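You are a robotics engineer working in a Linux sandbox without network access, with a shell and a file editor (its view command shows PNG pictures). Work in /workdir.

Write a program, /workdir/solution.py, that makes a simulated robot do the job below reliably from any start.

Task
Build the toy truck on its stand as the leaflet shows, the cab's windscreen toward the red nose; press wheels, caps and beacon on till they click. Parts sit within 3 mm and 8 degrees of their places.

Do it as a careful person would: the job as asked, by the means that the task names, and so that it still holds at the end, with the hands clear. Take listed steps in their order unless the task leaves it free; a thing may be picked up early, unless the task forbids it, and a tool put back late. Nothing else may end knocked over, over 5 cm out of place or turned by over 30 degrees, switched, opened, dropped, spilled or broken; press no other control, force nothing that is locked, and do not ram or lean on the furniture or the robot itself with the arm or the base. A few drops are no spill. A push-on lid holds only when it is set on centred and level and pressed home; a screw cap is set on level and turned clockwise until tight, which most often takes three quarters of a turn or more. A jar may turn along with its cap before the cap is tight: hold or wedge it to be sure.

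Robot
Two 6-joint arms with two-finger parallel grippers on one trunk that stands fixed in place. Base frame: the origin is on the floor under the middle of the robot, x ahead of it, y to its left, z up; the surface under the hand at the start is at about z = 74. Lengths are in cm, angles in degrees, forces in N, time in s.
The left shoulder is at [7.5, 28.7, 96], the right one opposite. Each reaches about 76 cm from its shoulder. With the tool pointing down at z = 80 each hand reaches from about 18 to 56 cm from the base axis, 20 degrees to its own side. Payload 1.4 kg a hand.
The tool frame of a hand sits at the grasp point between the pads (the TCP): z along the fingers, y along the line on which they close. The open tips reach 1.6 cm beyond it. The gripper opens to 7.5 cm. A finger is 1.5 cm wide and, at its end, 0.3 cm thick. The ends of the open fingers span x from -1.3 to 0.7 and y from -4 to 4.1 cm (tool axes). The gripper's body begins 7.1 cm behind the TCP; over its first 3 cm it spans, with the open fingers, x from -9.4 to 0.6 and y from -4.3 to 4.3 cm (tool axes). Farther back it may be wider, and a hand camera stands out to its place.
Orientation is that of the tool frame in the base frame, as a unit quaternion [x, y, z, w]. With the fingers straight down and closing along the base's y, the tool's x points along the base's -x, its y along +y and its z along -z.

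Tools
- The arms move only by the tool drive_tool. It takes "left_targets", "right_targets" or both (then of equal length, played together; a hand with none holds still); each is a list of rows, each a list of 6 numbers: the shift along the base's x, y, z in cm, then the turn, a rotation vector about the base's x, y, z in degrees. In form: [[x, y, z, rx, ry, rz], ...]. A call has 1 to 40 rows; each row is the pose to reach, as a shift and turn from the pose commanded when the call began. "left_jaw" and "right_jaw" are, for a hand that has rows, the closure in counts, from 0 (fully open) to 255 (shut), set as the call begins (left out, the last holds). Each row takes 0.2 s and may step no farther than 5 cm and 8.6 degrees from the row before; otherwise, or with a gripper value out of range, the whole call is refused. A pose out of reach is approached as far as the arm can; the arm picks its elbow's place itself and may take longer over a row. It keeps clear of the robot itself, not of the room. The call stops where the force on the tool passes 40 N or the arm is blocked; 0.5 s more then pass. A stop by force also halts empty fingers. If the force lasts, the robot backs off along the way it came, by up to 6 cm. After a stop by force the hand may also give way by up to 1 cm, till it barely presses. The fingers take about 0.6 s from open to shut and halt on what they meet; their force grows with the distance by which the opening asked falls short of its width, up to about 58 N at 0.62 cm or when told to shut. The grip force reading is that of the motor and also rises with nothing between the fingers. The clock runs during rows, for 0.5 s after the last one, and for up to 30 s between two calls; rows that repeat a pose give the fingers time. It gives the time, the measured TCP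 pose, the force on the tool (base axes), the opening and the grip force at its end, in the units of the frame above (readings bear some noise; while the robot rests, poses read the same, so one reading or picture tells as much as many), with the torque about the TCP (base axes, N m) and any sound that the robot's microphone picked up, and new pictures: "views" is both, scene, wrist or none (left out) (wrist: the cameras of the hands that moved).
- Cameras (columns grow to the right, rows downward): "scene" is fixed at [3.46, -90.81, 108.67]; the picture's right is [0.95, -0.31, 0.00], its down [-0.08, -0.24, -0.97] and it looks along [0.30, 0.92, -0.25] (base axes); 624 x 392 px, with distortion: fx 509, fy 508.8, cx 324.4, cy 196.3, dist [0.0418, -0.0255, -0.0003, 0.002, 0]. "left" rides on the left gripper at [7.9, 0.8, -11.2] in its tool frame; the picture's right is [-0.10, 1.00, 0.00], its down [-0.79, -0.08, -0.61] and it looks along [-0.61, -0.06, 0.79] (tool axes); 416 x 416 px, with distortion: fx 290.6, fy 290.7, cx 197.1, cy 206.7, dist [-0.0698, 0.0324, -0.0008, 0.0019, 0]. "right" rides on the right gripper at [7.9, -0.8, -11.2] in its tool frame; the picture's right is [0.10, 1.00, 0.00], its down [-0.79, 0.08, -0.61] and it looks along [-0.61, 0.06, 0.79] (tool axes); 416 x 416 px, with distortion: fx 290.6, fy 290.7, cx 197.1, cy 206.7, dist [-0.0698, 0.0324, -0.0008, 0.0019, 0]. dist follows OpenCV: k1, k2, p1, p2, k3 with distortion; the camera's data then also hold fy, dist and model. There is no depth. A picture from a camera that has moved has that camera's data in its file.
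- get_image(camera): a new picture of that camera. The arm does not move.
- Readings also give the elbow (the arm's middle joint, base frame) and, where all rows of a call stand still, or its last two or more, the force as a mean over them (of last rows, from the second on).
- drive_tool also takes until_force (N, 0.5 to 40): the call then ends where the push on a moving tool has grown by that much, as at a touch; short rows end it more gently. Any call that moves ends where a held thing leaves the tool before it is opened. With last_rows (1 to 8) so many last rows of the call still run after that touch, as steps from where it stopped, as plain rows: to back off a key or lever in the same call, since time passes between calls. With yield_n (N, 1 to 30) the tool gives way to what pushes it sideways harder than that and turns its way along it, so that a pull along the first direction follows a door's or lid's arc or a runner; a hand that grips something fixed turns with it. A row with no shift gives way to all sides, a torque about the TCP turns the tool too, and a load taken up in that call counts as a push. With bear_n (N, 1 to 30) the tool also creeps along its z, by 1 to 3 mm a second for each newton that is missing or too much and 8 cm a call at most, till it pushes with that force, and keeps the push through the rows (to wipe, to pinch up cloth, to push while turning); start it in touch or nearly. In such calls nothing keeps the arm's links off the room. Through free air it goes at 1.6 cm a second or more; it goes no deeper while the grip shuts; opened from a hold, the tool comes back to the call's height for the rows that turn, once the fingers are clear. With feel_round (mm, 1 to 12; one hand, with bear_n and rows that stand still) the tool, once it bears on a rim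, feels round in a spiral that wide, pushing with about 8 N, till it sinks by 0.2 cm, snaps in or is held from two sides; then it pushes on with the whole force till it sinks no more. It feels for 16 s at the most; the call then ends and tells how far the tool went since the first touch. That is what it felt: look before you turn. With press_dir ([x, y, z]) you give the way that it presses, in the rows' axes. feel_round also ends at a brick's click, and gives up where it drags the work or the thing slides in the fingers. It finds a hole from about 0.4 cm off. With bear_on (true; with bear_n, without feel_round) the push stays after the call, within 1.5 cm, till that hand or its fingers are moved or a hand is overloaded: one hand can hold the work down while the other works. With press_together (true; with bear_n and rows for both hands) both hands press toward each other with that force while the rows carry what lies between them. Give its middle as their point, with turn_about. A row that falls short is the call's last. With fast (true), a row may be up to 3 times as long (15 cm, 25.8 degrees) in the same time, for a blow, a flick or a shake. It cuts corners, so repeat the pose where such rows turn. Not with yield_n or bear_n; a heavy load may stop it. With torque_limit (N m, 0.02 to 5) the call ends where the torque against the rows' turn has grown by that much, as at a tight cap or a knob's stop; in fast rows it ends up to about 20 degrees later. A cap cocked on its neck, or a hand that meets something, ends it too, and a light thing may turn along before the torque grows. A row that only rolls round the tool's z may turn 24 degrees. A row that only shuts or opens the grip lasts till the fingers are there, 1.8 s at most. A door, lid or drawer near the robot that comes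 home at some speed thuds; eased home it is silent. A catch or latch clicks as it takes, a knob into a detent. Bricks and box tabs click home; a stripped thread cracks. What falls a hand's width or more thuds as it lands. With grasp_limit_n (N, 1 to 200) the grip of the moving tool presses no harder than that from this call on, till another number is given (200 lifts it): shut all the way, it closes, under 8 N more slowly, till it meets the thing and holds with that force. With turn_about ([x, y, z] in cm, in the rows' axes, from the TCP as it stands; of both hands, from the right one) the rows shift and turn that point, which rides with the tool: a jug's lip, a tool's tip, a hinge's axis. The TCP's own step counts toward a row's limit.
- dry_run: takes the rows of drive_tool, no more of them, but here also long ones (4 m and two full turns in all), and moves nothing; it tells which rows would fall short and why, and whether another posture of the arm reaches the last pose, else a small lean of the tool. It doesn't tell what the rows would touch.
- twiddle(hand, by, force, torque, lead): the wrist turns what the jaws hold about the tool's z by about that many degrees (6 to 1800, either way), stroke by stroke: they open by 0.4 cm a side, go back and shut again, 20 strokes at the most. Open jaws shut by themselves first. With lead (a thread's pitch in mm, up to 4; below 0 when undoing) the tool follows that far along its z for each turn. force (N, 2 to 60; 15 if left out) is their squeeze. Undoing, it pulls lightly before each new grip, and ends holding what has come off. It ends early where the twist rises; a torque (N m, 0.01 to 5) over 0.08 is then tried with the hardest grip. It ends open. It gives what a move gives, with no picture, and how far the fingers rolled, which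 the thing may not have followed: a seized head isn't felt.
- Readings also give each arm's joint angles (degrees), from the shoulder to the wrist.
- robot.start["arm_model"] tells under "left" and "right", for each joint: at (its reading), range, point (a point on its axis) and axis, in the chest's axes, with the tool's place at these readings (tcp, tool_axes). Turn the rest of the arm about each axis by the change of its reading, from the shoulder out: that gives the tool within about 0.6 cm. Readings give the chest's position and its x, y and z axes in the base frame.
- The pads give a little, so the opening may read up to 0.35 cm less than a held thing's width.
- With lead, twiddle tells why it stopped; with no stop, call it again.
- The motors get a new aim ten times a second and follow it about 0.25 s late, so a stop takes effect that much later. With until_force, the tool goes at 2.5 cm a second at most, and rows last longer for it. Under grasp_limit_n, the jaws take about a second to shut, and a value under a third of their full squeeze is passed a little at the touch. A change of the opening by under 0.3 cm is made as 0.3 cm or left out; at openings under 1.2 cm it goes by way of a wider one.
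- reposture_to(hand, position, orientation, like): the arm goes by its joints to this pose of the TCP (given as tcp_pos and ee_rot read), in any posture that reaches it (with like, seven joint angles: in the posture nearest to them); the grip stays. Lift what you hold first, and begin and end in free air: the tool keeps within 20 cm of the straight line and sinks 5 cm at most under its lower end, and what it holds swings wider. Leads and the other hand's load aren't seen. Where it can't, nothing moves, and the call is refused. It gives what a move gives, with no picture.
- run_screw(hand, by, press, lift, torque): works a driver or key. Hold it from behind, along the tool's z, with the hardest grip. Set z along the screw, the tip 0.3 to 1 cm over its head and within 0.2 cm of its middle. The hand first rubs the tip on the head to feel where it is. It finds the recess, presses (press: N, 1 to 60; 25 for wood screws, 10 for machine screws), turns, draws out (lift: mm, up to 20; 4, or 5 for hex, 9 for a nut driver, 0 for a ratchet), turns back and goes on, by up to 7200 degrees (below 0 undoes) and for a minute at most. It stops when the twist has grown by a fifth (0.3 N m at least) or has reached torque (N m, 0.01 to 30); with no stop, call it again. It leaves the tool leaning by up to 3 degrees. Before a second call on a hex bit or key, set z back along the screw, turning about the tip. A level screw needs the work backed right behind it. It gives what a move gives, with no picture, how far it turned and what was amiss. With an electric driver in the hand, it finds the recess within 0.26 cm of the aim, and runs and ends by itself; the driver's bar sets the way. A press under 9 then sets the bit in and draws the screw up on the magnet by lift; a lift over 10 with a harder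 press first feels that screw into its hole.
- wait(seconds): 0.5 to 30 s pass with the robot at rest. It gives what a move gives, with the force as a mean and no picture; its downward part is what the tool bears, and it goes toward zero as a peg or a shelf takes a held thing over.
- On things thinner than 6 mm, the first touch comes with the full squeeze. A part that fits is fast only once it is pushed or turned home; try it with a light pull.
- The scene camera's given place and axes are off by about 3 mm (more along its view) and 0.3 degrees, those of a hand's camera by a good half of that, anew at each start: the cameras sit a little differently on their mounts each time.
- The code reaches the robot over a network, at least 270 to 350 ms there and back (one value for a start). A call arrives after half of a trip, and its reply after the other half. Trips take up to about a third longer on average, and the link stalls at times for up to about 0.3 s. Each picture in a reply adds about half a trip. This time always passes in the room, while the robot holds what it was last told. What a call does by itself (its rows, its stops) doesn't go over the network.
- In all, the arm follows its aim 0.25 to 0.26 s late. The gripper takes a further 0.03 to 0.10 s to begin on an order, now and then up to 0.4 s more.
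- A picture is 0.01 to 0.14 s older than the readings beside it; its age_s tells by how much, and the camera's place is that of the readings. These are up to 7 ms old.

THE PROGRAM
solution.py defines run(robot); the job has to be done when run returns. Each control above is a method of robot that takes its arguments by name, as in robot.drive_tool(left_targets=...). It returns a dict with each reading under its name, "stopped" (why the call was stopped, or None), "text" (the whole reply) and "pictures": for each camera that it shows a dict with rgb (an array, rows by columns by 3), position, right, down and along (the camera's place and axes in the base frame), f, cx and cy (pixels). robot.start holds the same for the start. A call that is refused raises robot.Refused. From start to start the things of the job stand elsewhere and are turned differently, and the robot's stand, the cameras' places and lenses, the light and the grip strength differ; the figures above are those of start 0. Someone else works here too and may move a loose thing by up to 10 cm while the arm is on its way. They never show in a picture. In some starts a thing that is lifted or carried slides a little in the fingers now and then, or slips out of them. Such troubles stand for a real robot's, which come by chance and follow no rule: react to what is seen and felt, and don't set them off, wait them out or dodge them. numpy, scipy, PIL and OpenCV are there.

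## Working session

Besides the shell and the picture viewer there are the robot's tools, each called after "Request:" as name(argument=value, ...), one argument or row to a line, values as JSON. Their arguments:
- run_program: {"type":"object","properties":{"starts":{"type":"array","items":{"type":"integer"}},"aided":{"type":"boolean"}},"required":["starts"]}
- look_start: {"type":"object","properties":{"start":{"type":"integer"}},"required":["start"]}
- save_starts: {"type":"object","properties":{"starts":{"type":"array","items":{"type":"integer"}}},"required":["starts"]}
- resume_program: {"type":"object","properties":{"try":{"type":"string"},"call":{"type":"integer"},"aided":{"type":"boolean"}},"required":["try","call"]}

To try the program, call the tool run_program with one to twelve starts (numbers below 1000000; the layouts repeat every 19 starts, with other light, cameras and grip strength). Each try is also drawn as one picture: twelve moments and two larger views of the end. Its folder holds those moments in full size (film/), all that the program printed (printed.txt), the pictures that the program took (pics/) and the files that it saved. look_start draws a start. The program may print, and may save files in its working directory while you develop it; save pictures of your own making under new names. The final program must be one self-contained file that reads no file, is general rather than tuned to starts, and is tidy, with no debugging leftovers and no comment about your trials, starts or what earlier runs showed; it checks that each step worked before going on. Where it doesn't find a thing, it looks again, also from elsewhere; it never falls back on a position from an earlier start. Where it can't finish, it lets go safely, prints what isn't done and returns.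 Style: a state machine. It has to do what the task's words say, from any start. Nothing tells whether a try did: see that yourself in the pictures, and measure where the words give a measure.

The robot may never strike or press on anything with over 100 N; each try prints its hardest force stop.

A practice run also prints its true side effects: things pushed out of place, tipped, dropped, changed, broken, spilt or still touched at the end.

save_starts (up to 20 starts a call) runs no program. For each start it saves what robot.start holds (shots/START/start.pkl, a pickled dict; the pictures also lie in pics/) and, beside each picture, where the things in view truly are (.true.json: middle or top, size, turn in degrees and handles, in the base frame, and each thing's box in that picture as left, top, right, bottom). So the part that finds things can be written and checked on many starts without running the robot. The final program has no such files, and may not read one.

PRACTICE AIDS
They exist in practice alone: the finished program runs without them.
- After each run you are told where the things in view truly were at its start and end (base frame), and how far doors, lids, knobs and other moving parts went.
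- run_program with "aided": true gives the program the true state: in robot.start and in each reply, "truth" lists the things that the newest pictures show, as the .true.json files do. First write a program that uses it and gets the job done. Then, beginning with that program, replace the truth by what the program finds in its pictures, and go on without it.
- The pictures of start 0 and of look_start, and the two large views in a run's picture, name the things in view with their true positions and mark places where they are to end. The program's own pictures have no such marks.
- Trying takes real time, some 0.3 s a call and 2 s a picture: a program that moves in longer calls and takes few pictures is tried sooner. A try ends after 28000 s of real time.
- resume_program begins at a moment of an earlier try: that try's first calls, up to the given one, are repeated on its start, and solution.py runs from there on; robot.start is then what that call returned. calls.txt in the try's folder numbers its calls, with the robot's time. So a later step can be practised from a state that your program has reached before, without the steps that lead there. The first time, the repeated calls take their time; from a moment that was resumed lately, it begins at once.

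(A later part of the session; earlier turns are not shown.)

Request:
run_program(
  starts=[0,9,13],
)

```text
start 0: the program ran to its end; ended at 129 s after 38 calls; force stops 0; side effects: none; picture: runs/006_start0/film.png
truly, at the start (base frame, cm): drive motor middle [36.8, 27.0, 76.7], turned -163.0 degrees; drive motor middle [45.0, 12.2, 76.7], turned 100.0 degrees; drive motor middle [55.2, 33.3, 75.6], turned 73.0 degrees; drive motor middle [50.2, 14.5, 76.7], turned -85.0 degrees; spacer middle [21.6, -25.3, 74.6], turned 93.0 degrees; spacer middle [23.7, -21.1, 76.2], turned 123.0 degrees; spacer middle [41.7, -39.2, 75.1], turned 164.0 degrees; spacer middle [42.7, -28.6, 76.2], turned -95.0 degrees; truck deck middle [29.0, -3.5, 76.6], turned -91.0 degrees; truck cab middle [48.2, -35.5, 77.3], turned 166.0 degrees; battery pack middle [31.9, -18.9, 75.9], turned 12.0 degrees; bottle cap wheel middle [26.7, 21.5, 75.9], turned -105.0 degrees; bottle cap wheel middle [24.2, 11.0, 75.9], turned 102.0 degrees; bottle cap wheel middle [36.5, 34.7, 74.8], turned -60.0 degrees; bottle cap wheel middle [35.8, 16.0, 75.9], turned -90.0 degrees; post cap middle [55.7, -9.7, 74.9], turned 34.0 degrees
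truly, at the end (base frame, cm): drive motor middle [36.8, 27.0, 76.7], turned -163.0 degrees; drive motor middle [45.0, 12.2, 76.7], turned 100.0 degrees; drive motor middle [55.2, 33.3, 75.6], turned 73.0 degrees; drive motor middle [50.2, 14.5, 76.7], turned -85.0 degrees; spacer middle [21.6, -25.3, 74.6], turned 93.0 degrees; spacer middle [23.7, -21.1, 76.2], turned 123.0 degrees; spacer middle [41.7, -39.2, 75.1], turned 164.0 degrees; spacer middle [42.7, -28.6, 76.2], turned -95.0 degrees; truck deck middle [29.0, -3.5, 76.6], turned -91.0 degrees; truck cab middle [48.2, -35.5, 77.3], turned 166.0 degrees; battery pack middle [31.9, -18.9, 75.9], turned 12.0 degrees; bottle cap wheel middle [26.7, 21.5, 75.9], turned -105.0 degrees; bottle cap wheel middle [24.2, 11.0, 75.9], turned 102.0 degrees; bottle cap wheel middle [36.5, 34.7, 74.8], turned -60.0 degrees; bottle cap wheel middle [35.8, 16.0, 75.9], turned -90.0 degrees; post cap middle [55.7, -9.7, 74.9], turned 34.0 degrees
0.36/38/18 mot:0.33/47/0 mot:0.32/40/2
right mat:0.90/34/2 lea:0.93/36/1 cha:0.32/149/16 dec:0.49/34/20 mot:0.73/39/4 mot:0.32/18/10 cap:0.06/3/0
right mat:0.80/45/1 lea:0.94/28/1 cha:0.49/175/1 dec:0.33/37/1 mot:0.18/17/31 mot:0.24/22/2 mot:0.48/41/0 whe:0.54/34/1 cap:0.02/0/0
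right cha:0.60/262/4 dec:0.68/40/0 mot:0.17/9/1
right mat:0.87/30/0 lea:0.64/21/3 cha:0.59/265/9 mot:0.43/20/15 mot:0.10/3/0 cap:0.00/0/0
right mat:0.82/21/5 lea:0.03/0/0 cha:0.65/187/7 dec:0.34/53/2 mot:0.11/9/8 mot:0.52/15/1
right mat:0.97/24/0 lea:0.66/13/4 cha:0.50/181/2 mot:0.31/9/2
right mat:0.90/31/0 cha:0.53/86/2 dec:0.30/67/6 mot:0.39/22/6 mot:0.16/3/4 cap:0.31/18/4
right mat:0.88/28/0 lea:0.74/22/0 cha:0.51/186/1 dec:0.41/26/2 cap:0.33/20/10
right mat:0.96/37/0 lea:0.35/11/8 cha:0.57/93/1 cap:0.68/33/0
right mat:0.75/23/0 lea:0.01/0/0 cab:0.09/13/39 cap:0.62/29/1
right mat:0.53/22/14 lea:0.51/7/0 cha:0.48/64/6 cab:0.18/20/16 spa:0.64/47/2
right mat:0.79/38/10 cha:0.41/38/3 dec:0.03/0/0 bat:0.37/37/0 spa:0.50/37/1 spa:0.77/58/8 spa:0.77/57/1 spa:0.70/52/1 cap:0.11/6/0 cap:0.58/28/1
right mat:0.70/16/2 spa:0.66/45/2 spa:0.68/22/3
right mat:0.57/15/0 lea:0.30/3/0 cab:0.19/21/11 spa:0.65/48/3 cap:0.65/31/1
chassis [43.42 -4.49 77.1 ] tilt 0 23 0
mat [43.49 -4.41 75.08] tilt 0 28 0
leaflet [57.71 -3.58 73.84] tilt 3 13 1
deck [29.5  -1.96 76.51] tilt 1 7 0
motor [37.59 26.08 76.01] tilt 1 7 0
motor [45.65 11.13 76.18] tilt 89 2 3
wheel [27.4  20.66 75.9 ] tilt 180 2 0
cap [ 31.47 -13.2   75.75] tilt 90 1 3
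motor [50.27 15.9  76.37] tilt 81 2 0
motor [56.22 32.32 74.75] tilt 1 5 0
cap [51.51 11.47 75.84] tilt 90 3 3
spacer [62.87 41.64 74.67] tilt 90 2 0
spacer [67.12 41.6  74.65] tilt 90 2 0
spacer [ 21.92 -26.01  74.6 ] tilt 89 2 0
spacer [ 24.01 -21.82  76.15] tilt 2 2 0
cab [ 48.06 -35.31  77.6 ] tilt 91 1 3
spacer [ 42.83 -29.54  76.28] tilt 1 4 0
cap [ 49.98 -20.46  75.8 ] tilt 1 3 0
spacer [ 41.68 -40.07  75.19] tilt 2 4 0
cap [ 40.81 -35.39  75.79] tilt 1 3 0
battery [ 32.18 -19.65  75.86] tilt 1 1 1
cap [ 35.98 -37.62  74.71] tilt 4 1 0
{'stopped': None, 'text': "left hand would fall short: row 1 (row 1: the arm would meet the robot's body; short by 11.1 cm and 0.0 degrees; no clear posture reaches the last pose from here)", 'left hand would fall short': "row 1 (row 1: the arm would meet the robot's body; short by 11.1 cm and 0.0 degrees; no clear posture reaches the last pose from here)"}
['stopped', 'text', 'taken', 'pictures']
calls 39 real 90 in calls 61 clock None

start 9: the program ran to its end; ended at 149 s after 40 calls; force stops 0; side effects: none; picture: runs/006_start9/film.png
truly, at the start (base frame, cm): drive motor middle [61.8, 45.1, 75.6], turned 111.0 degrees; drive motor middle [58.8, 24.5, 76.7], turned -94.0 degrees; drive motor middle [50.0, 43.5, 76.0], turned 135.0 degrees; drive motor middle [66.1, 28.2, 76.7], turned 9.0 degrees; spacer middle [58.8, -10.3, 76.2], turned 51.0 degrees; spacer middle [49.8, -12.3, 76.2], turned 60.0 degrees; spacer middle [52.0, -33.0, 75.1], turned 11.0 degrees; spacer middle [51.3, -27.1, 76.2], turned 30.0 degrees; truck deck middle [44.0, 6.5, 76.6], turned -91.0 degrees; truck cab middle [64.6, -21.4, 77.3], turned -67.0 degrees; battery pack middle [64.1, -11.1, 75.9], turned 157.0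 degrees; bottle cap wheel middle [51.3, 27.2, 75.9], turned 180.0 degrees; bottle cap wheel middle [42.5, 27.7, 75.9], turned 38.0 degrees; bottle cap wheel middle [50.8, 35.0, 75.9], turned -90.0 degrees; bottle cap wheel middle [57.6, 32.8, 75.9], turned 112.0 degrees; post cap middle [54.1, -12.3, 75.8], turned 120.0 degrees
truly, at the end (base frame, cm): drive motor middle [61.8, 45.1, 75.6], turned 111.0 degrees; drive motor middle [58.8, 24.5, 76.7], turned -94.0 degrees; drive motor middle [50.0, 43.5, 76.0], turned 135.0 degrees; drive motor middle [66.1, 28.2, 76.7], turned 9.0 degrees; spacer middle [58.8, -10.3, 76.2], turned 51.0 degrees; spacer middle [49.8, -12.3, 76.2], turned 60.0 degrees; spacer middle [52.0, -33.0, 75.1], turned 11.0 degrees; spacer middle [51.3, -27.1, 76.2], turned 30.0 degrees; truck deck middle [44.0, 6.5, 76.6], turned -91.0 degrees; truck cab middle [63.3, -16.4, 77.3], turned -66.0 degrees; battery pack middle [64.1, -11.1, 75.9], turned 157.0 degrees; bottle cap wheel middle [51.3, 27.2, 75.9], turned 180.0 degrees; bottle cap wheel middle [42.5, 27.7, 75.9], turned 38.0 degrees; bottle cap wheel middle [50.8, 35.0, 75.9], turned -90.0 degrees; bottle cap wheel middle [57.6, 32.8, 75.9], turned 112.0 degrees; post cap middle [54.1, -12.3, 75.8], turned 120.0 degrees
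:0.01/0/0
right mat:0.93/29/0 lea:1.00/36/0 cha:0.32/120/8
right mat:0.92/12/0 cha:0.23/95/7 dec:0.66/48/1 mot:0.04/5/1 mot:0.01/0/0 whe:0.05/2/0 cap:0.00/0/0
right mat:0.94/21/0 lea:0.98/15/0 cha:0.24/83/16
right mat:0.87/28/1 cha:0.15/21/2 dec:0.65/146/8 mot:0.00/0/0 mot:0.00/0/0 cap:0.08/3/0 cap:0.00/0/0
right mat:0.91/30/1 lea:0.78/18/0 cha:0.12/25/1 dec:0.55/25/1 spa:0.73/55/2 spa:0.93/69/0
right mat:0.99/18/1 lea:0.74/12/0 cha:0.08/15/1 spa:0.78/53/3 spa:0.83/61/1 cap:0.85/40/1
right mat:0.00/0/0 lea:0.06/0/0
right mat:0.00/0/0 lea:0.00/0/0 mot:0.00/0/0 spa:0.00/0/0 spa:0.00/0/0 cap:0.00/0/0 cap:0.03/1/1
right mat:0.57/26/25 cha:0.38/23/6 spa:0.00/0/0 bea:0.00/0/0 cap:0.00/0/0
right mat:0.22/4/1 mot:0.00/0/1 spa:0.74/14/2 bea:0.00/0/0 bea:0.08/4/0 cap:0.00/0/0
right mat:0.15/2/0 mot:0.10/14/3 spa:0.05/2/4 spa:0.85/64/2 spa:0.83/57/0 bea:0.00/0/0
chassis [58.14  4.69 77.1 ] tilt 0 12 11
mat [58.18  4.92 75.11] tilt 0 27 0
leaflet [71.86  5.86 74.48] tilt 0 16 0
deck [44.18  6.75 76.52] tilt 0 10 0
motor [57.89 25.28 76.99] tilt 140 1 9
wheel [42.91 26.13 75.88] tilt 180 1 1
cap [38.74  6.15 75.8 ] tilt 3 1 1
wheel [51.28 33.33 75.86] tilt 1 4 0
wheel [51.69 25.49 75.89] tilt 1 2 3
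wheel [58.07 31.03 75.85] tilt 1 3 2
motor [66.57 26.3  75.95] tilt 1 3 4
cap [59.19 20.81 75.75] tilt 90 1 3
motor [62.57 43.35 74.81] tilt 2 5 0
motor [86.66 51.58 75.89] tilt 141 1 2
motor [52.24 40.17 77.17] tilt 87 1 3
motor [49.53 42.38 75.51] tilt 149 1 3
spacer [ 49.77 -12.24  76.27] tilt 0 3 2
spacer [ 58.84 -10.35  76.25] tilt 1 4 0
cap [38.8   8.11 75.62] tilt 3 1 0
cap [ 54.06 -12.29  75.77] tilt 0 2 1
motor [ 65.59 -33.9   75.08] tilt 29 1 3
cap [ 53.03 -26.19  75.8 ] tilt 1 1 3
beacon [ 54.28 -24.66  75.9 ] tilt 90 1 2
cap [ 65.79 -22.09  75.8 ] tilt 0 1 0
spacer [ 52.21 -28.28  75.31] tilt 4 1 1
beacon [ 47.62 -28.39  74.89] tilt 5 1 2
cap [46.13 -2.64 75.75] tilt 90 1 0
cap [ 55.43 -26.22  75.75] tilt 90 1 0
spacer [ 51.57 -33.48  75.13] tilt 1 2 0
spacer [ 50.95 -27.45  76.12] tilt 1 2 0
cap [ 39.4  -33.24  74.7 ] tilt 1 1 0
{'stopped': None, 'text': "left hand would fall short: row 1 (row 1: the arm would meet the robot's body; short by 11.0 cm and 0.0 degrees; no clear posture reaches the last pose from here)", 'left hand would fall short': "row 1 (row 1: the arm would meet the robot's body; short by 11.0 cm and 0.0 degrees; no clear posture reaches the last pose from here)"}
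['stopped', 'text', 'taken', 'pictures']
calls 41 real 96 in calls 68 clock None

start 13: the program ran to its end; ended at 135 s after 39 calls; force stops 0; side effects: none; picture: runs/006_start13/film.png
truly, at the start (base frame, cm): drive motor middle [60.7, 34.1, 75.6], turned -88.0 degrees; drive motor middle [50.9, 22.5, 76.7], turned 158.0 degrees; drive motor middle [62.7, 40.5, 75.1], turned 56.0 degrees; drive motor middle [32.0, 25.7, 76.7], turned -154.0 degrees; spacer middle [32.0, 19.2, 76.2], turned -157.0 degrees; spacer middle [27.8, -10.2, 75.1], turned 139.0 degrees; spacer middle [31.1, -32.0, 75.1], turned -126.0 degrees; spacer middle [43.9, -25.8, 76.2], turned -146.0 degrees; truck deck middle [34.0, 6.5, 76.6], turned -91.0 degrees; truck cab middle [42.6, -13.8, 77.3], turned -98.0 degrees; battery pack middle [53.7, -10.5, 75.9], turned -105.0 degrees; bottle cap wheel middle [31.3, 40.9, 75.8], turned -76.0 degrees; bottle cap wheel middle [34.3, 33.8, 75.9], turned 77.0 degrees; bottle cap wheel middle [44.0, 37.8, 75.9], turned -60.0 degrees; bottle cap wheel middle [41.5, 29.5, 75.9], turned 8.0 degrees; post cap middle [27.2, -7.4, 74.6], turned -87.0 degrees
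truly, at the end (base frame, cm): drive motor middle [60.7, 34.1, 75.6], turned -88.0 degrees; drive motor middle [50.9, 22.5, 76.7], turned 158.0 degrees; drive motor middle [62.7, 40.5, 75.1], turned 56.0 degrees; drive motor middle [32.0, 25.7, 76.7], turned -154.0 degrees; spacer middle [32.0, 19.2, 76.2], turned -157.0 degrees; spacer middle [27.8, -10.2, 75.1], turned 139.0 degrees; spacer middle [31.1, -32.0, 75.1], turned -126.0 degrees; spacer middle [43.9, -25.8, 76.2], turned -146.0 degrees; truck deck middle [34.0, 6.5, 76.6], turned -91.0 degrees; truck cab middle [42.6, -13.8, 77.3], turned -98.0 degrees; battery pack middle [53.7, -10.5, 75.9], turned -105.0 degrees; bottle cap wheel middle [31.3, 40.9, 75.8], turned -76.0 degrees; bottle cap wheel middle [34.3, 33.8, 75.9], turned 77.0 degrees; bottle cap wheel middle [44.0, 37.8, 75.9], turned -60.0 degrees; bottle cap wheel middle [41.5, 29.5, 75.9], turned 8.0 degrees; post cap middle [27.2, -7.4, 74.6], turned -87.0 degrees
:0.99/46/0 cha:0.66/279/46 dec:0.55/65/19 mot:0.04/1/1
right mat:0.97/34/0 lea:0.99/37/0 cha:0.67/268/22 dec:0.70/33/1 mot:0.62/36/5 mot:0.08/2/0
right mat:0.85/47/2 lea:0.93/26/1 cha:0.62/220/0 dec:0.55/50/3 mot:0.53/48/1 mot:0.69/88/3 mot:0.37/48/15 mot:0.54/29/11 whe:0.55/41/1 whe:0.28/9/0 spa:0.80/24/1
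right cha:0.67/289/3 dec:0.64/31/1
right mat:0.96/35/0 lea:0.80/24/5 cha:0.66/293/4 mot:0.45/59/1 mot:0.43/29/10
right mat:0.95/15/0 lea:0.81/13/3 cha:0.67/205/2 dec:0.77/42/3
right mat:0.98/28/0 lea:0.98/26/1 cha:0.69/237/3
right mat:0.93/32/0 cha:0.60/78/1 dec:0.60/154/3 mot:0.29/11/1
right mat:0.97/29/0 lea:0.97/24/0 cha:0.62/222/1 dec:0.69/48/0
right mat:0.96/23/0 lea:0.90/23/4 cha:0.59/107/1 cab:0.85/43/0
right mat:0.95/30/7 lea:0.55/8/0 cab:0.44/42/11 cap:0.79/38/3
right mat:0.77/34/8 lea:0.37/4/1 cha:0.56/76/12 cab:0.58/95/2 cap:0.66/32/1
right mat:0.94/43/2 cha:0.61/33/3 dec:0.69/37/4 cab:0.59/72/7 spa:0.83/62/2 spa:0.88/66/0 cap:0.53/13/0
right mat:0.84/21/5 cab:0.70/83/9 spa:0.76/56/2 bea:0.30/22/7
right mat:0.98/29/1 lea:0.47/5/0 spa:0.83/62/6 cap:0.71/32/1 cap:0.34/16/2
chassis [47.35  4.54 77.1 ] tilt 0 24 0
mat [47.4  4.6 75.1] tilt 0 30 0
leaflet [61.71  1.7  74.31] tilt 2 17 0
deck [33.35  4.86 76.52] tilt 0 12 0
motor [31.7  24.11 76.02] tilt 1 4 0
wheel [34.22 32.16 75.89] tilt 1 4 0
wheel [44.01 35.96 75.91] tilt 179 4 1
spacer [31.61 17.55 76.24] tilt 1 3 0
cap [28.33 15.24 75.79] tilt 2 1 0
motor [50.63 20.48 76.02] tilt 1 6 1
wheel [41.33 27.7  75.9 ] tilt 180 2 2
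motor [60.79 31.98 74.85] tilt 1 4 0
motor [62.38 38.74 75.01] tilt 89 4 0
spacer [67.27 50.4  74.67] tilt 90 2 0
spacer [71.6  50.38 74.65] tilt 90 1 1
cap [23.68 48.07 74.65] tilt 90 1 0
spacer [ 26.78 -11.69  75.23] tilt 1 2 0
cab [ 41.51 -15.58  76.9 ] tilt 0 6 0
cap [ 49.05 -21.75  75.78] tilt 1 5 0
spacer [ 42.54 -27.59  76.3 ] tilt 1 3 0
spacer [ 29.64 -33.52  75.12] tilt 0 2 0
beacon [ 34.13 -33.83  74.9 ] tilt 1 1 1
cap [26.24 -8.83 74.65] tilt 90 1 0
battery [ 19.71 -17.2   75.3 ] tilt 90 1 0
cap [ 45.96 -32.58  74.7 ] tilt 0 1 1
{'stopped': None, 'text': "left hand would fall short: row 1 (row 1: the arm would meet the robot's body; short by 11.1 cm and 0.0 degrees; no clear posture reaches the last pose from here)", 'left hand would fall short': "row 1 (row 1: the arm would meet the robot's body; short by 11.1 cm and 0.0 degrees; no clear posture reaches the last pose from here)"}
['stopped', 'text', 'taken', 'pictures']
calls 40 real 92 in calls 63 clock None
```

```bash
cd /workdir; ls; wc -l src/*.py; head -3 runs/006_start0/printed.txt
```

```text
ba.pkl
ba.py
build.py
c1.py
cal0.pkl
cams0.pkl
dev.py
e1.py
g1.py
geo.py
kin.py
m2.py
m3.py
mont.py
pics
rec.py
runs
sheet.py
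shots
solution.py
src
start0
t1.py
t10.py
t11.py
t2.py
t3.py
t4.py
t5.py
t6.py
t7.py
t8.py
t9.py
v
xlib.py
  104 src/a_geom.py
  143 src/b_shapes.py
  167 src/c_parts.py
  274 src/d_vision.py
   75 src/e_arm.py
  147 src/f_belief.py
  266 src/g_scene.py
  132 src/h_room.py
  146 src/i_hand.py
 1454 total
/workdir/runs/006_start0 True
chassis [43.25 -3.63 77.1 ]
left mat:0.93/47/0 cha:0.62/278/1
```

```bash
cd /workdir; cat src/a_geom.py src/b_shapes.py src/c_parts.py
```

```text
"""Builds the toy truck on its stand, step by step as the leaflet shows.

Lengths are in cm, angles in radians unless a name says degrees, and poses are 4 x 4 matrices.
"""
from functools import lru_cache

import cv2
import numpy as np
from scipy.optimize import least_squares
from scipy.spatial import ConvexHull
from scipy.spatial.transform import Rotation

# ---------------------------------------------------------------- geometry

DEG = np.pi / 180
EX, EY, EZ = np.eye(3)


def unit(v):
    v = np.asarray(v, float)
    return v / (np.linalg.norm(v, axis=-1, keepdims=True) + 1e-12)


def turn(axis, angle=1.0):
    """Rotation matrix of the rotation vector axis * angle."""
    return cv2.Rodrigues(np.asarray(axis, float) * angle)[0]


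def rotvec(matrix):
    return Rotation.from_matrix(matrix).as_rotvec()


def pose(position=(0, 0, 0), rotation=None):
    result = np.eye(4)
    result[:3, 3] = position
    if rotation is not None:
        result[:3, :3] = rotation
    return result


def flat_pose(x, y, z, yaw):
    return pose((x, y, z), turn(EZ, yaw))


def yaw_of(frame):
    return np.arctan2(frame[1, 0], frame[0, 0])


def inverse(frame):
    return pose(-frame[:3, :3].T @ frame[:3, 3], frame[:3, :3].T)


def apply(frame, points):
    return np.asarray(points, float) @ frame[:3, :3].T + frame[:3, 3]


def shifted(frame, offset):
    return pose(frame[:3, 3] + offset, frame[:3, :3])


def twisted(frame, twist):
    """The frame shifted by twist[:3] and turned about its origin by twist[3:], in base axes."""
    return pose(frame[:3, 3] + twist[:3], turn(twist[3:]) @ frame[:3, :3])


def twist_between(start, end):
    return np.r_[end[:3, 3] - start[:3, 3], rotvec(end[:3, :3] @ start[:3, :3].T)]


def about(point, rotation):
    """The motion that turns space about a point."""
    return pose(point - rotation @ point, rotation)


def swing(source, target):
    """The least rotation that takes one direction into another."""
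    axis = np.cross(source, target)
    angle = np.arctan2(np.linalg.norm(axis), np.dot(source, target))
    if np.linalg.norm(axis) < 1e-9:
        axis = np.cross(source, np.eye(3)[np.argmin(np.abs(source))])
    return turn(unit(axis), angle)


def axes_from(y_axis, z_axis):
    """Rotation with the given y axis and a z axis as near as may be to the given one."""
    y_axis = unit(y_axis)
    x_axis = unit(np.cross(y_axis, z_axis))
    return np.column_stack([x_axis, y_axis, np.cross(x_axis, y_axis)])


def angle_between(a, b):
    return np.arccos(np.clip(np.dot(unit(a), unit(b)), -1, 1))


def spread(shift, rotation, axes=None):
    """Covariance of a twist from its deviations (cm, degrees) along the given axes."""
    deviations = np.r_[np.broadcast_to(shift, 3), np.broadcast_to(rotation, 3) * DEG]
    basis = np.kron(np.eye(2), np.eye(3) if axes is None else axes)
    return basis @ np.diag(deviations ** 2) @ basis.T


def ramp(value, zero, one):
    return np.clip((value - zero) / (one - zero), 0, 1)


# ---------------------------------------------------------------- shapes

COLOURS = ['any', 'mat', 'wood', 'red', 'orange', 'yellow', 'blue', 'green', 'white', 'grey', 'black']


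class Solid:
    """A convex prism: an outline in x and y that runs from low to high in z.

    high may give a height for each corner, which makes the top slope.
    """

    def __init__(self, outline, low, high, colour, top=None, smooth=False, frame=None, taper=1.0):
        outline = np.asarray(outline, float)
        middle = outline.mean(axis=0)
        count = len(outline)
        frame = np.eye(4) if frame is None else frame
        lower = np.c_[outline, np.full(count, low)]
        upper = np.c_[middle + (outline - middle) * taper, np.broadcast_to(high, count)]
        self.corners = apply(frame, np.r_[lower, upper])
        lower, upper = self.corners[:count], self.corners[count:]
        sides = unit(np.cross(np.roll(lower, -1, axis=0) - lower, upper - lower))
        roof = unit(np.cross(upper[1] - upper[0], upper[2] - upper[0]))
        normals = np.r_[sides, [-frame[:3, 2], roof]]
        anchors = np.r_[lower, [lower[0], upper[0]]]
        self.planes = np.c_[normals, -(normals * anchors).sum(axis=1)]
        self.colours = [colour] * (count + 1) + [top or colour]
        self.edges = []
        for i in range(count):
            j = (i + 1) % count
            self.edges += [(lower[i], lower[j], i, count, True), (upper[j], upper[i], i, count + 1, True),
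                           (lower[j], upper[j], i, j, not smooth)]


def rectangle(x_low, x_high, y_low, y_high):
    (x0, x1), (y0, y1) = sorted((x_low, x_high)), sorted((y_low, y_high))
    return np.array([[x0, y0], [x1, y0], [x1, y1], [x0, y1]], float)


def circle(radius, x=0.0, y=0.0, count=24):
    angles = (np.arange(count) + 0.5) * 2 * np.pi / count
    reach = radius * (1 + (np.pi / count) ** 2 / 3)
    return np.c_[x + reach * np.cos(angles), y + reach * np.sin(angles)]


def box(x_low, x_high, y_low, y_high, z_low, z_high, colour, **options):
    return Solid(rectangle(x_low, x_high, y_low, y_high), z_low, z_high, colour, **options)


def cylinder(radius, low, high, colour, x=0.0, y=0.0, count=24, **options):
    return Solid(circle(radius, x, y, count), low, high, colour, smooth=True, **options)


def fence(x_low, x_high, y_low, y_high, wall, height, colour):
    """Four low walls whose outer faces form the given rectangle."""
    (x0, x1), (y0, y1) = sorted((x_low, x_high)), sorted((y_low, y_high))
    return [box(x0, x1, y0, y0 + wall, 0, height, colour), box(x0, x1, y1 - wall, y1, 0, height, colour),
            box(x0, x0 + wall, y0, y1, 0, height, colour), box(x1 - wall, x1, y0, y1, 0, height, colour)]


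def patch(outline, height, colour, ground, frame=None):
    """A flat mark of one colour on a face of another."""
    frame = np.eye(4) if frame is None else frame
    return apply(frame, np.c_[outline, np.full(len(outline), height)]), frame[:3, 2], colour, ground


class Shape:
    """A rigid thing of solids and marks, with points along the edges that a camera can find.

    Each point has a tangent and, for the faces to its left and right, a normal and a colour.
    Solids given as plain take up room and hide things, but their edges are not sought.
    """

    def __init__(self, solids, marks=(), plain=(), step=0.2, creases=True):
        self.solids = list(solids) + list(plain)
        self.corners = np.concatenate([solid.corners for solid in self.solids])
        self.planes = np.concatenate([solid.planes for solid in self.solids])
        self.first_plane = np.cumsum([0] + [len(solid.planes) for solid in self.solids[:-1]])
        self.middle, self.half = (self.corners.min(axis=0) + self.corners.max(axis=0)) / 2, np.ptp(self.corners, axis=0) / 2
        self.radius = np.linalg.norm(self.corners - self.middle, axis=1).max()
        lines = [(a, b, solid.planes[left, :3], solid.planes[right, :3], solid.colours[left],
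                  solid.colours[right], sharp and (creases or solid.colours[left] != solid.colours[right]))
                 for solid in solids for a, b, left, right, sharp in solid.edges]
        solid_lines = len(lines)
        for outline, normal, colour, ground in marks:
            lines += [(a, b, normal, normal, colour, ground, True)
                      for a, b in zip(outline, np.roll(outline, -1, axis=0))]
        rows = []
        for index, (a, b, left, right, left_colour, right_colour, sharp) in enumerate(lines):
            length = np.linalg.norm(b - a)
            count = max(1, int(round(length / step)))
            for share in (np.arange(count) + 0.5) / count:
                rows.append([*(a + share * (b - a)), *((b - a) / length), *left, *right,
                             COLOURS.index(left_colour), COLOURS.index(right_colour), sharp,
                             length / count / step, index >= solid_lines])
        rows = self.without_seams(np.array(rows, float).reshape(-1, 17))
        self.points, self.tangents, self.left, self.right = (rows[:, i:i + 3] for i in (0, 3, 6, 9))
        self.colours = rows[:, 12:14].astype(int)
        self.sharp = rows[:, 14] > 0
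        self.weights = np.minimum(rows[:, 15], 1)
        self.telling = rows[:, 16] > 0
        cloud = np.r_[self.corners, self.points]
        self.cloud = cloud[np.unique(np.round(cloud / 0.22), axis=0, return_index=True)[1]]

    def without_seams(self, rows):
        """Drops edge points that are buried or lie in a plain joint; a half buried edge becomes a flat line."""
        points, tangents, marked = rows[:, :3], rows[:, 3:6], rows[:, 16] > 0
        bare, flush = [], []
        colours = np.array([COLOURS.index(solid.colours[0]) for solid in self.solids])
        for normals, sense in ((rows[:, 6:9], 1), (rows[:, 9:12], -1)):
            inward = 0.03 * sense * np.cross(normals, tangents)
            bare.append(self.distance(points + inward + 0.01 * normals) > 0)
            beyond = self.distances(points - inward - 0.01 * normals)
            flush.append((beyond.min(axis=1) < 0) & (colours[beyond.argmin(axis=1)] == rows[:, 12])
                         & (self.distance(points - inward + 0.01 * normals) > 0))
        seam = ((bare[0] & flush[0]) | (bare[1] & flush[1])) & (bare[0] != bare[1])
        only_left, only_right = bare[0] & ~bare[1] & ~marked, bare[1] & ~bare[0] & ~marked
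        rows[only_left, 9:12], rows[only_left, 13] = rows[only_left, 6:9], 0
        rows[only_right, 6:9], rows[only_right, 12] = rows[only_right, 9:12], 0
        return rows[(bare[0] | bare[1]) & (marked | ~seam)]

    def hides(self, eye, points, grow=0.0, short=0.06):
        """Which of the points (own frame) lie in or behind this shape, seen from the eye."""
        start = self.planes[:, :3] @ eye + self.planes[:, 3] - grow
        rays = points - eye
        rate = rays @ self.planes[:, :3].T
        crossing = -start / np.where(np.abs(rate) < 1e-9, 1e-9, rate)
        entry = np.maximum.reduceat(np.where(rate < 0, crossing, 0), self.first_plane, axis=1)
        leave = np.minimum.reduceat(np.where(rate >= 0, crossing, 9), self.first_plane, axis=1)
        limit = 1 - short / np.linalg.norm(rays, axis=1)
        return (entry < np.minimum(leave, limit[:, None])).any(axis=1)

    def distances(self, points):
        """A lower bound of each point's distance from each solid, negative inside it."""
        return np.maximum.reduceat(points @ self.planes[:, :3].T + self.planes[:, 3], self.first_plane, axis=1)

    def distance(self, points):
        return self.distances(points).min(axis=1)


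    def near(self, points, margin):
        """Those of the points that lie within a margin of the shape's bounding box."""
        return points[(np.abs(points - self.middle) < self.half + margin).all(axis=1)]

# ---------------------------------------------------------------- the kit

TABLE_LEVEL, MAT_LEVEL, CHASSIS_LEVEL = 74.0, 75.1, 77.1
CORNERS = [(1, 1), (1, -1), (-1, 1), (-1, -1)]
POST_X, POST_Y, POST_HEIGHT = 8.4, 1.9, 3.5
AXLE_X = 2.06
MAT_BOX = (-33.8, 33.8, -19.5, 10.4)
ALONG_X = pose(rotation=axes_from(EZ, EX))
ALONG_Y = pose(rotation=axes_from(EX, EY))


def face(position, normal):
    """A frame on an upright face: x runs level along it, y up and z out."""
    return pose(position, axes_from(EZ, normal))


def chassis_shape():
    """The chassis on its stand: x points to the nose, and the origin is on the plate's top."""
    floor = MAT_LEVEL - CHASSIS_LEVEL
    solids = [box(-9.3, 9.3, -3.9, 3.9, -0.4, 0, 'wood'), box(-10.2, 10.2, -2.15, 2.15, floor, -0.4, 'wood')]
    marks = [patch(rectangle(7.7, 9.3, -1.1, 1.1), 0, 'red', 'any')]
    for sx, sy in CORNERS:
        solids += fence(sx * 0.7, sx * 7.6, sy * 1.4, sy * 3.9, 0.2, 0.6, 'wood')
        solids.append(cylinder(0.24, 0, POST_HEIGHT, 'wood', sx * POST_X, sy * POST_Y, count=12))
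    for side in (1, -1):
        solids += [box(-1.6, 1.6, side * 4.0, side * 4.8, floor, 0, 'wood'),
                   box(side * 9.4, side * 10.2, -1.2, 1.2, -0.4, 0, 'wood')]
        marks.append(patch(rectangle(7.7, 9.3, side * 2.7, side * 3.9), 0, 'red', 'any'))
    return Shape(solids, marks, step=0.25)


def mat_shape():
    """The mat, in the axes of the chassis that stands on it, with the origin on its top."""
    return Shape([], [patch(rectangle(*MAT_BOX), 0, 'mat', 'any')], step=1.0,
                 plain=[box(*MAT_BOX, TABLE_LEVEL - MAT_LEVEL, -0.02, 'wood')])


def leaflet_shape():
    """The leaflet on its easel, in the chassis's axes, with the origin at the middle of its foot."""
    lean = pose(rotation=turn(EX, 60 * DEG))
    outline = rectangle(-22, 22, 0, 30.5)
    return Shape([], [patch(outline, 0, 'white', 'any', lean)], step=1.0,
                 plain=[Solid(outline, -3, -0.02, 'white', frame=lean)])


def motor_shape():
    """x points to the gearbox end and z along the axle."""
    can = circle(1.0, count=28)
    can[:, 1] = can[:, 1].clip(-0.72, 0.72)
    can = can[np.sort(ConvexHull(can).vertices)]
    solids = [box(-0.55, 3.15, -1.1, 1.1, -0.93, 0.93, 'yellow'),
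              Solid(can, -2.75, -0.55, 'grey', smooth=True, frame=ALONG_X),
              Solid(can, -3.15, -2.75, 'black', smooth=True, frame=ALONG_X),
              cylinder(0.44, 0.93, 1.33, 'any', AXLE_X, count=12),
              cylinder(0.26, 1.33, 2.25, 'any', AXLE_X, count=12)]
    return Shape(solids, step=0.15)


def wheel_shape():
    """z points out of the closed face."""
    return Shape([cylinder(2.1, -0.52, 0.52, 'black', count=48), cylinder(2.03, 0.52, 0.78, 'red', count=48),
                  cylinder(2.03, -0.78, -0.52, 'red', count=48)])


def sleeve_shape(colour, radius, length, hole, through):
    """A spacer, cap or beacon: the hole is at the end toward -z."""
    below = pose((0, 0, -length / 2), turn(EX, np.pi))
    marks = [patch(circle(hole, count=12), 0, 'any', colour, below)]
    if through:
        marks.append(patch(circle(hole, count=12), length / 2, 'any', colour))
    return Shape([cylinder(radius, -length / 2, length / 2, colour)], marks, step=0.12)


def cab_shape():
    """x points out of the windscreen, and the origin is in the middle of the box."""
    marks = [patch(rectangle(-1.9, 1.9, 0.1, 1.55), 0, 'any', 'orange', face((2.0, 0, 0), EX))]
    for side in (1, -1):
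        marks.append(patch(rectangle(-side * 0.1, -side * 1.6, 0.2, 1.4), 0, 'any', 'orange',
                           face((0, side * 2.3, 0), side * EY)))
    return Shape([box(-2.0, 2.0, -2.3, 2.3, -1.8, 1.8, 'orange'), cylinder(0.24, 1.8, 2.55, 'any', count=12)], marks)


def battery_shape():
    return Shape([box(low, high, -1.3, 1.3, -0.8, 0.8, colour)
                  for low, high, colour in ((-2.3, -0.73, 'black'), (-0.73, 0.73, 'grey'), (0.73, 2.3, 'black'))])


def deck_shape():
    """x points to the cab's frame, and the origin is on the plate's top."""
    solids = ([box(-9.3, 9.3, -2.8, 2.8, -0.4, 0, 'white')] + fence(2.3, 6.9, -2.6, 2.6, 0.2, 0.5, 'orange')
              + fence(-6.2, -1.0, -1.6, 1.6, 0.2, 0.5, 'wood'))
    marks = [patch(circle(0.28, sx * POST_X, sy * POST_Y, 12), 0, 'any', 'white') for sx, sy in CORNERS]
    return Shape(solids, marks, step=0.25)


class Kind:
    """A sort of part: its shape, the colour it is found by, and the ways it can rest on a level."""

    def __init__(self, name, count, shape, colour, rests, sizes=None, anchor=(0, 0, 0), spun=False, period=360):
        self.name, self.count, self.shape, self.colour = name, count, shape, colour
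        self.sizes, self.anchor, self.spun = sizes, np.array(anchor, float), spun
        self.rests = []
        for rotation in rests:
            upright = spun and abs(rotation[2, 2]) > 0.99
            yaws = [0.0] if upright else np.arange(0, period, 20) * DEG
            self.rests.append((rotation, -(shape.corners @ rotation[2]).min(), yaws))

    def __repr__(self):
        return self.name


def rolled(*degrees):
    return [turn(EX, angle * DEG) for angle in degrees]


def pitched(*degrees):
    return [turn(EY, angle * DEG) for angle in degrees]


CHASSIS = Kind('chassis', 1, chassis_shape(), 'wood', [])
MAT = Kind('mat', 1, mat_shape(), 'mat', [])
LEAFLET = Kind('leaflet', 1, leaflet_shape(), 'white', [])
DECK = Kind('deck', 1, deck_shape(), 'orange', rolled(0), (1.5, 16), anchor=(4.6, 0, 0.3))
MOTOR = Kind('motor', 4, motor_shape(), 'yellow', rolled(0, 90, -90, 140, -140) + pitched(90, -90), (2, 22), anchor=(1.3, 0, 0))
WHEEL = Kind('wheel', 4, wheel_shape(), 'red', rolled(0, 180, 90), (2, 26), spun=True)
SPACER = Kind('spacer', 4, sleeve_shape('blue', 0.65, 2.3, 0.27, True), 'blue', rolled(0, 90), (0.6, 6), spun=True, period=180)
CAP = Kind('cap', 4, sleeve_shape('white', 0.65, 1.4, 0.25, False), 'white', rolled(0, 180, 90), (0.5, 4.5), spun=True)
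BEACON = Kind('beacon', 1, sleeve_shape('green', 0.8, 1.8, 0.25, False), 'green', rolled(0, 180, 90), (0.8, 7), spun=True)
CAB = Kind('cab', 1, cab_shape(), 'orange', rolled(0, 90, -90) + pitched(90, -90), (7, 45))
BATTERY = Kind('battery', 1, battery_shape(), 'black', rolled(0, 180, 90, -90) + pitched(90), (3, 30), period=180)
LOOSE_KINDS = [DECK, MOTOR, WHEEL, CAB, SPACER, BEACON, CAP, BATTERY]

# ---------------------------------------------------------------- the gripper

FINGER_OUTLINES = [([(0.56, 1.6), (-0.64, 1.6), (-2.78, -1.2), (0.6, -1.2)], 0.27, 0.75),
                   ([(0.6, -1.2), (-2.9, -1.2), (-6.2, -4.0), (0.6, -4.0)], 0.75, 1.75),
                   ([(0.6, -4.0), (-6.2, -4.0), (-9.4, -5.1), (-9.4, -7.1), (0.6, -7.1)], 2.4, 2.4)]


def finger_solids(side, opening):
    """The sections of one finger in the tool frame, from its tip back."""
    frame = pose((0, side * (opening / 2 + 0.03), 0), np.column_stack([EX, -side * EZ, side * EY]))
    solids = []
    for outline, thin, thick in FINGER_OUTLINES:
        outline = np.array(outline)[::-side]
        heights = np.interp(outline[:, 1], [outline[:, 1].min(), outline[:, 1].max()], [thick, thin])
        solids.append(Solid(outline * [1, -side], 0, heights, 'black', frame=frame))
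    return solids


@lru_cache(maxsize=200)
def finger_shape(opening):
    """Both fingers and the gripper's body, as the hand's own camera sees them."""
    left, right = finger_solids(1, opening), finger_solids(-1, opening)
    return Shape([left[0], right[0]], plain=left[1:] + right[1:] + [box(-9.4, 0.8, -6.4, 6.4, -10, -5.6, 'black')],
                 creases=False)


@lru_cache(maxsize=200)
def hand_shape(side, opening):
    """The room that a hand takes up, with its wrist and camera."""
    body = [box(-9.4, 0.8, -6.4, 6.4, -8.2, -5.6, 'black'), box(-8.0, -0.8, -4.4, 4.4, -11.0, -8.2, 'black'),
            cylinder(3.1, -19.5, -11.0, 'black', -4.4, count=8),
            box(-2.0, 7.0, -1.0, 1.0, -14.0, -12.0, 'black'),
            box(6.8, 10.4, 0.8 * side - 1.8, 0.8 * side + 1.8, -14.2, -10.4, 'black')]
    return Shape(finger_solids(1, opening) + finger_solids(-1, opening) + body, step=0.4)
```

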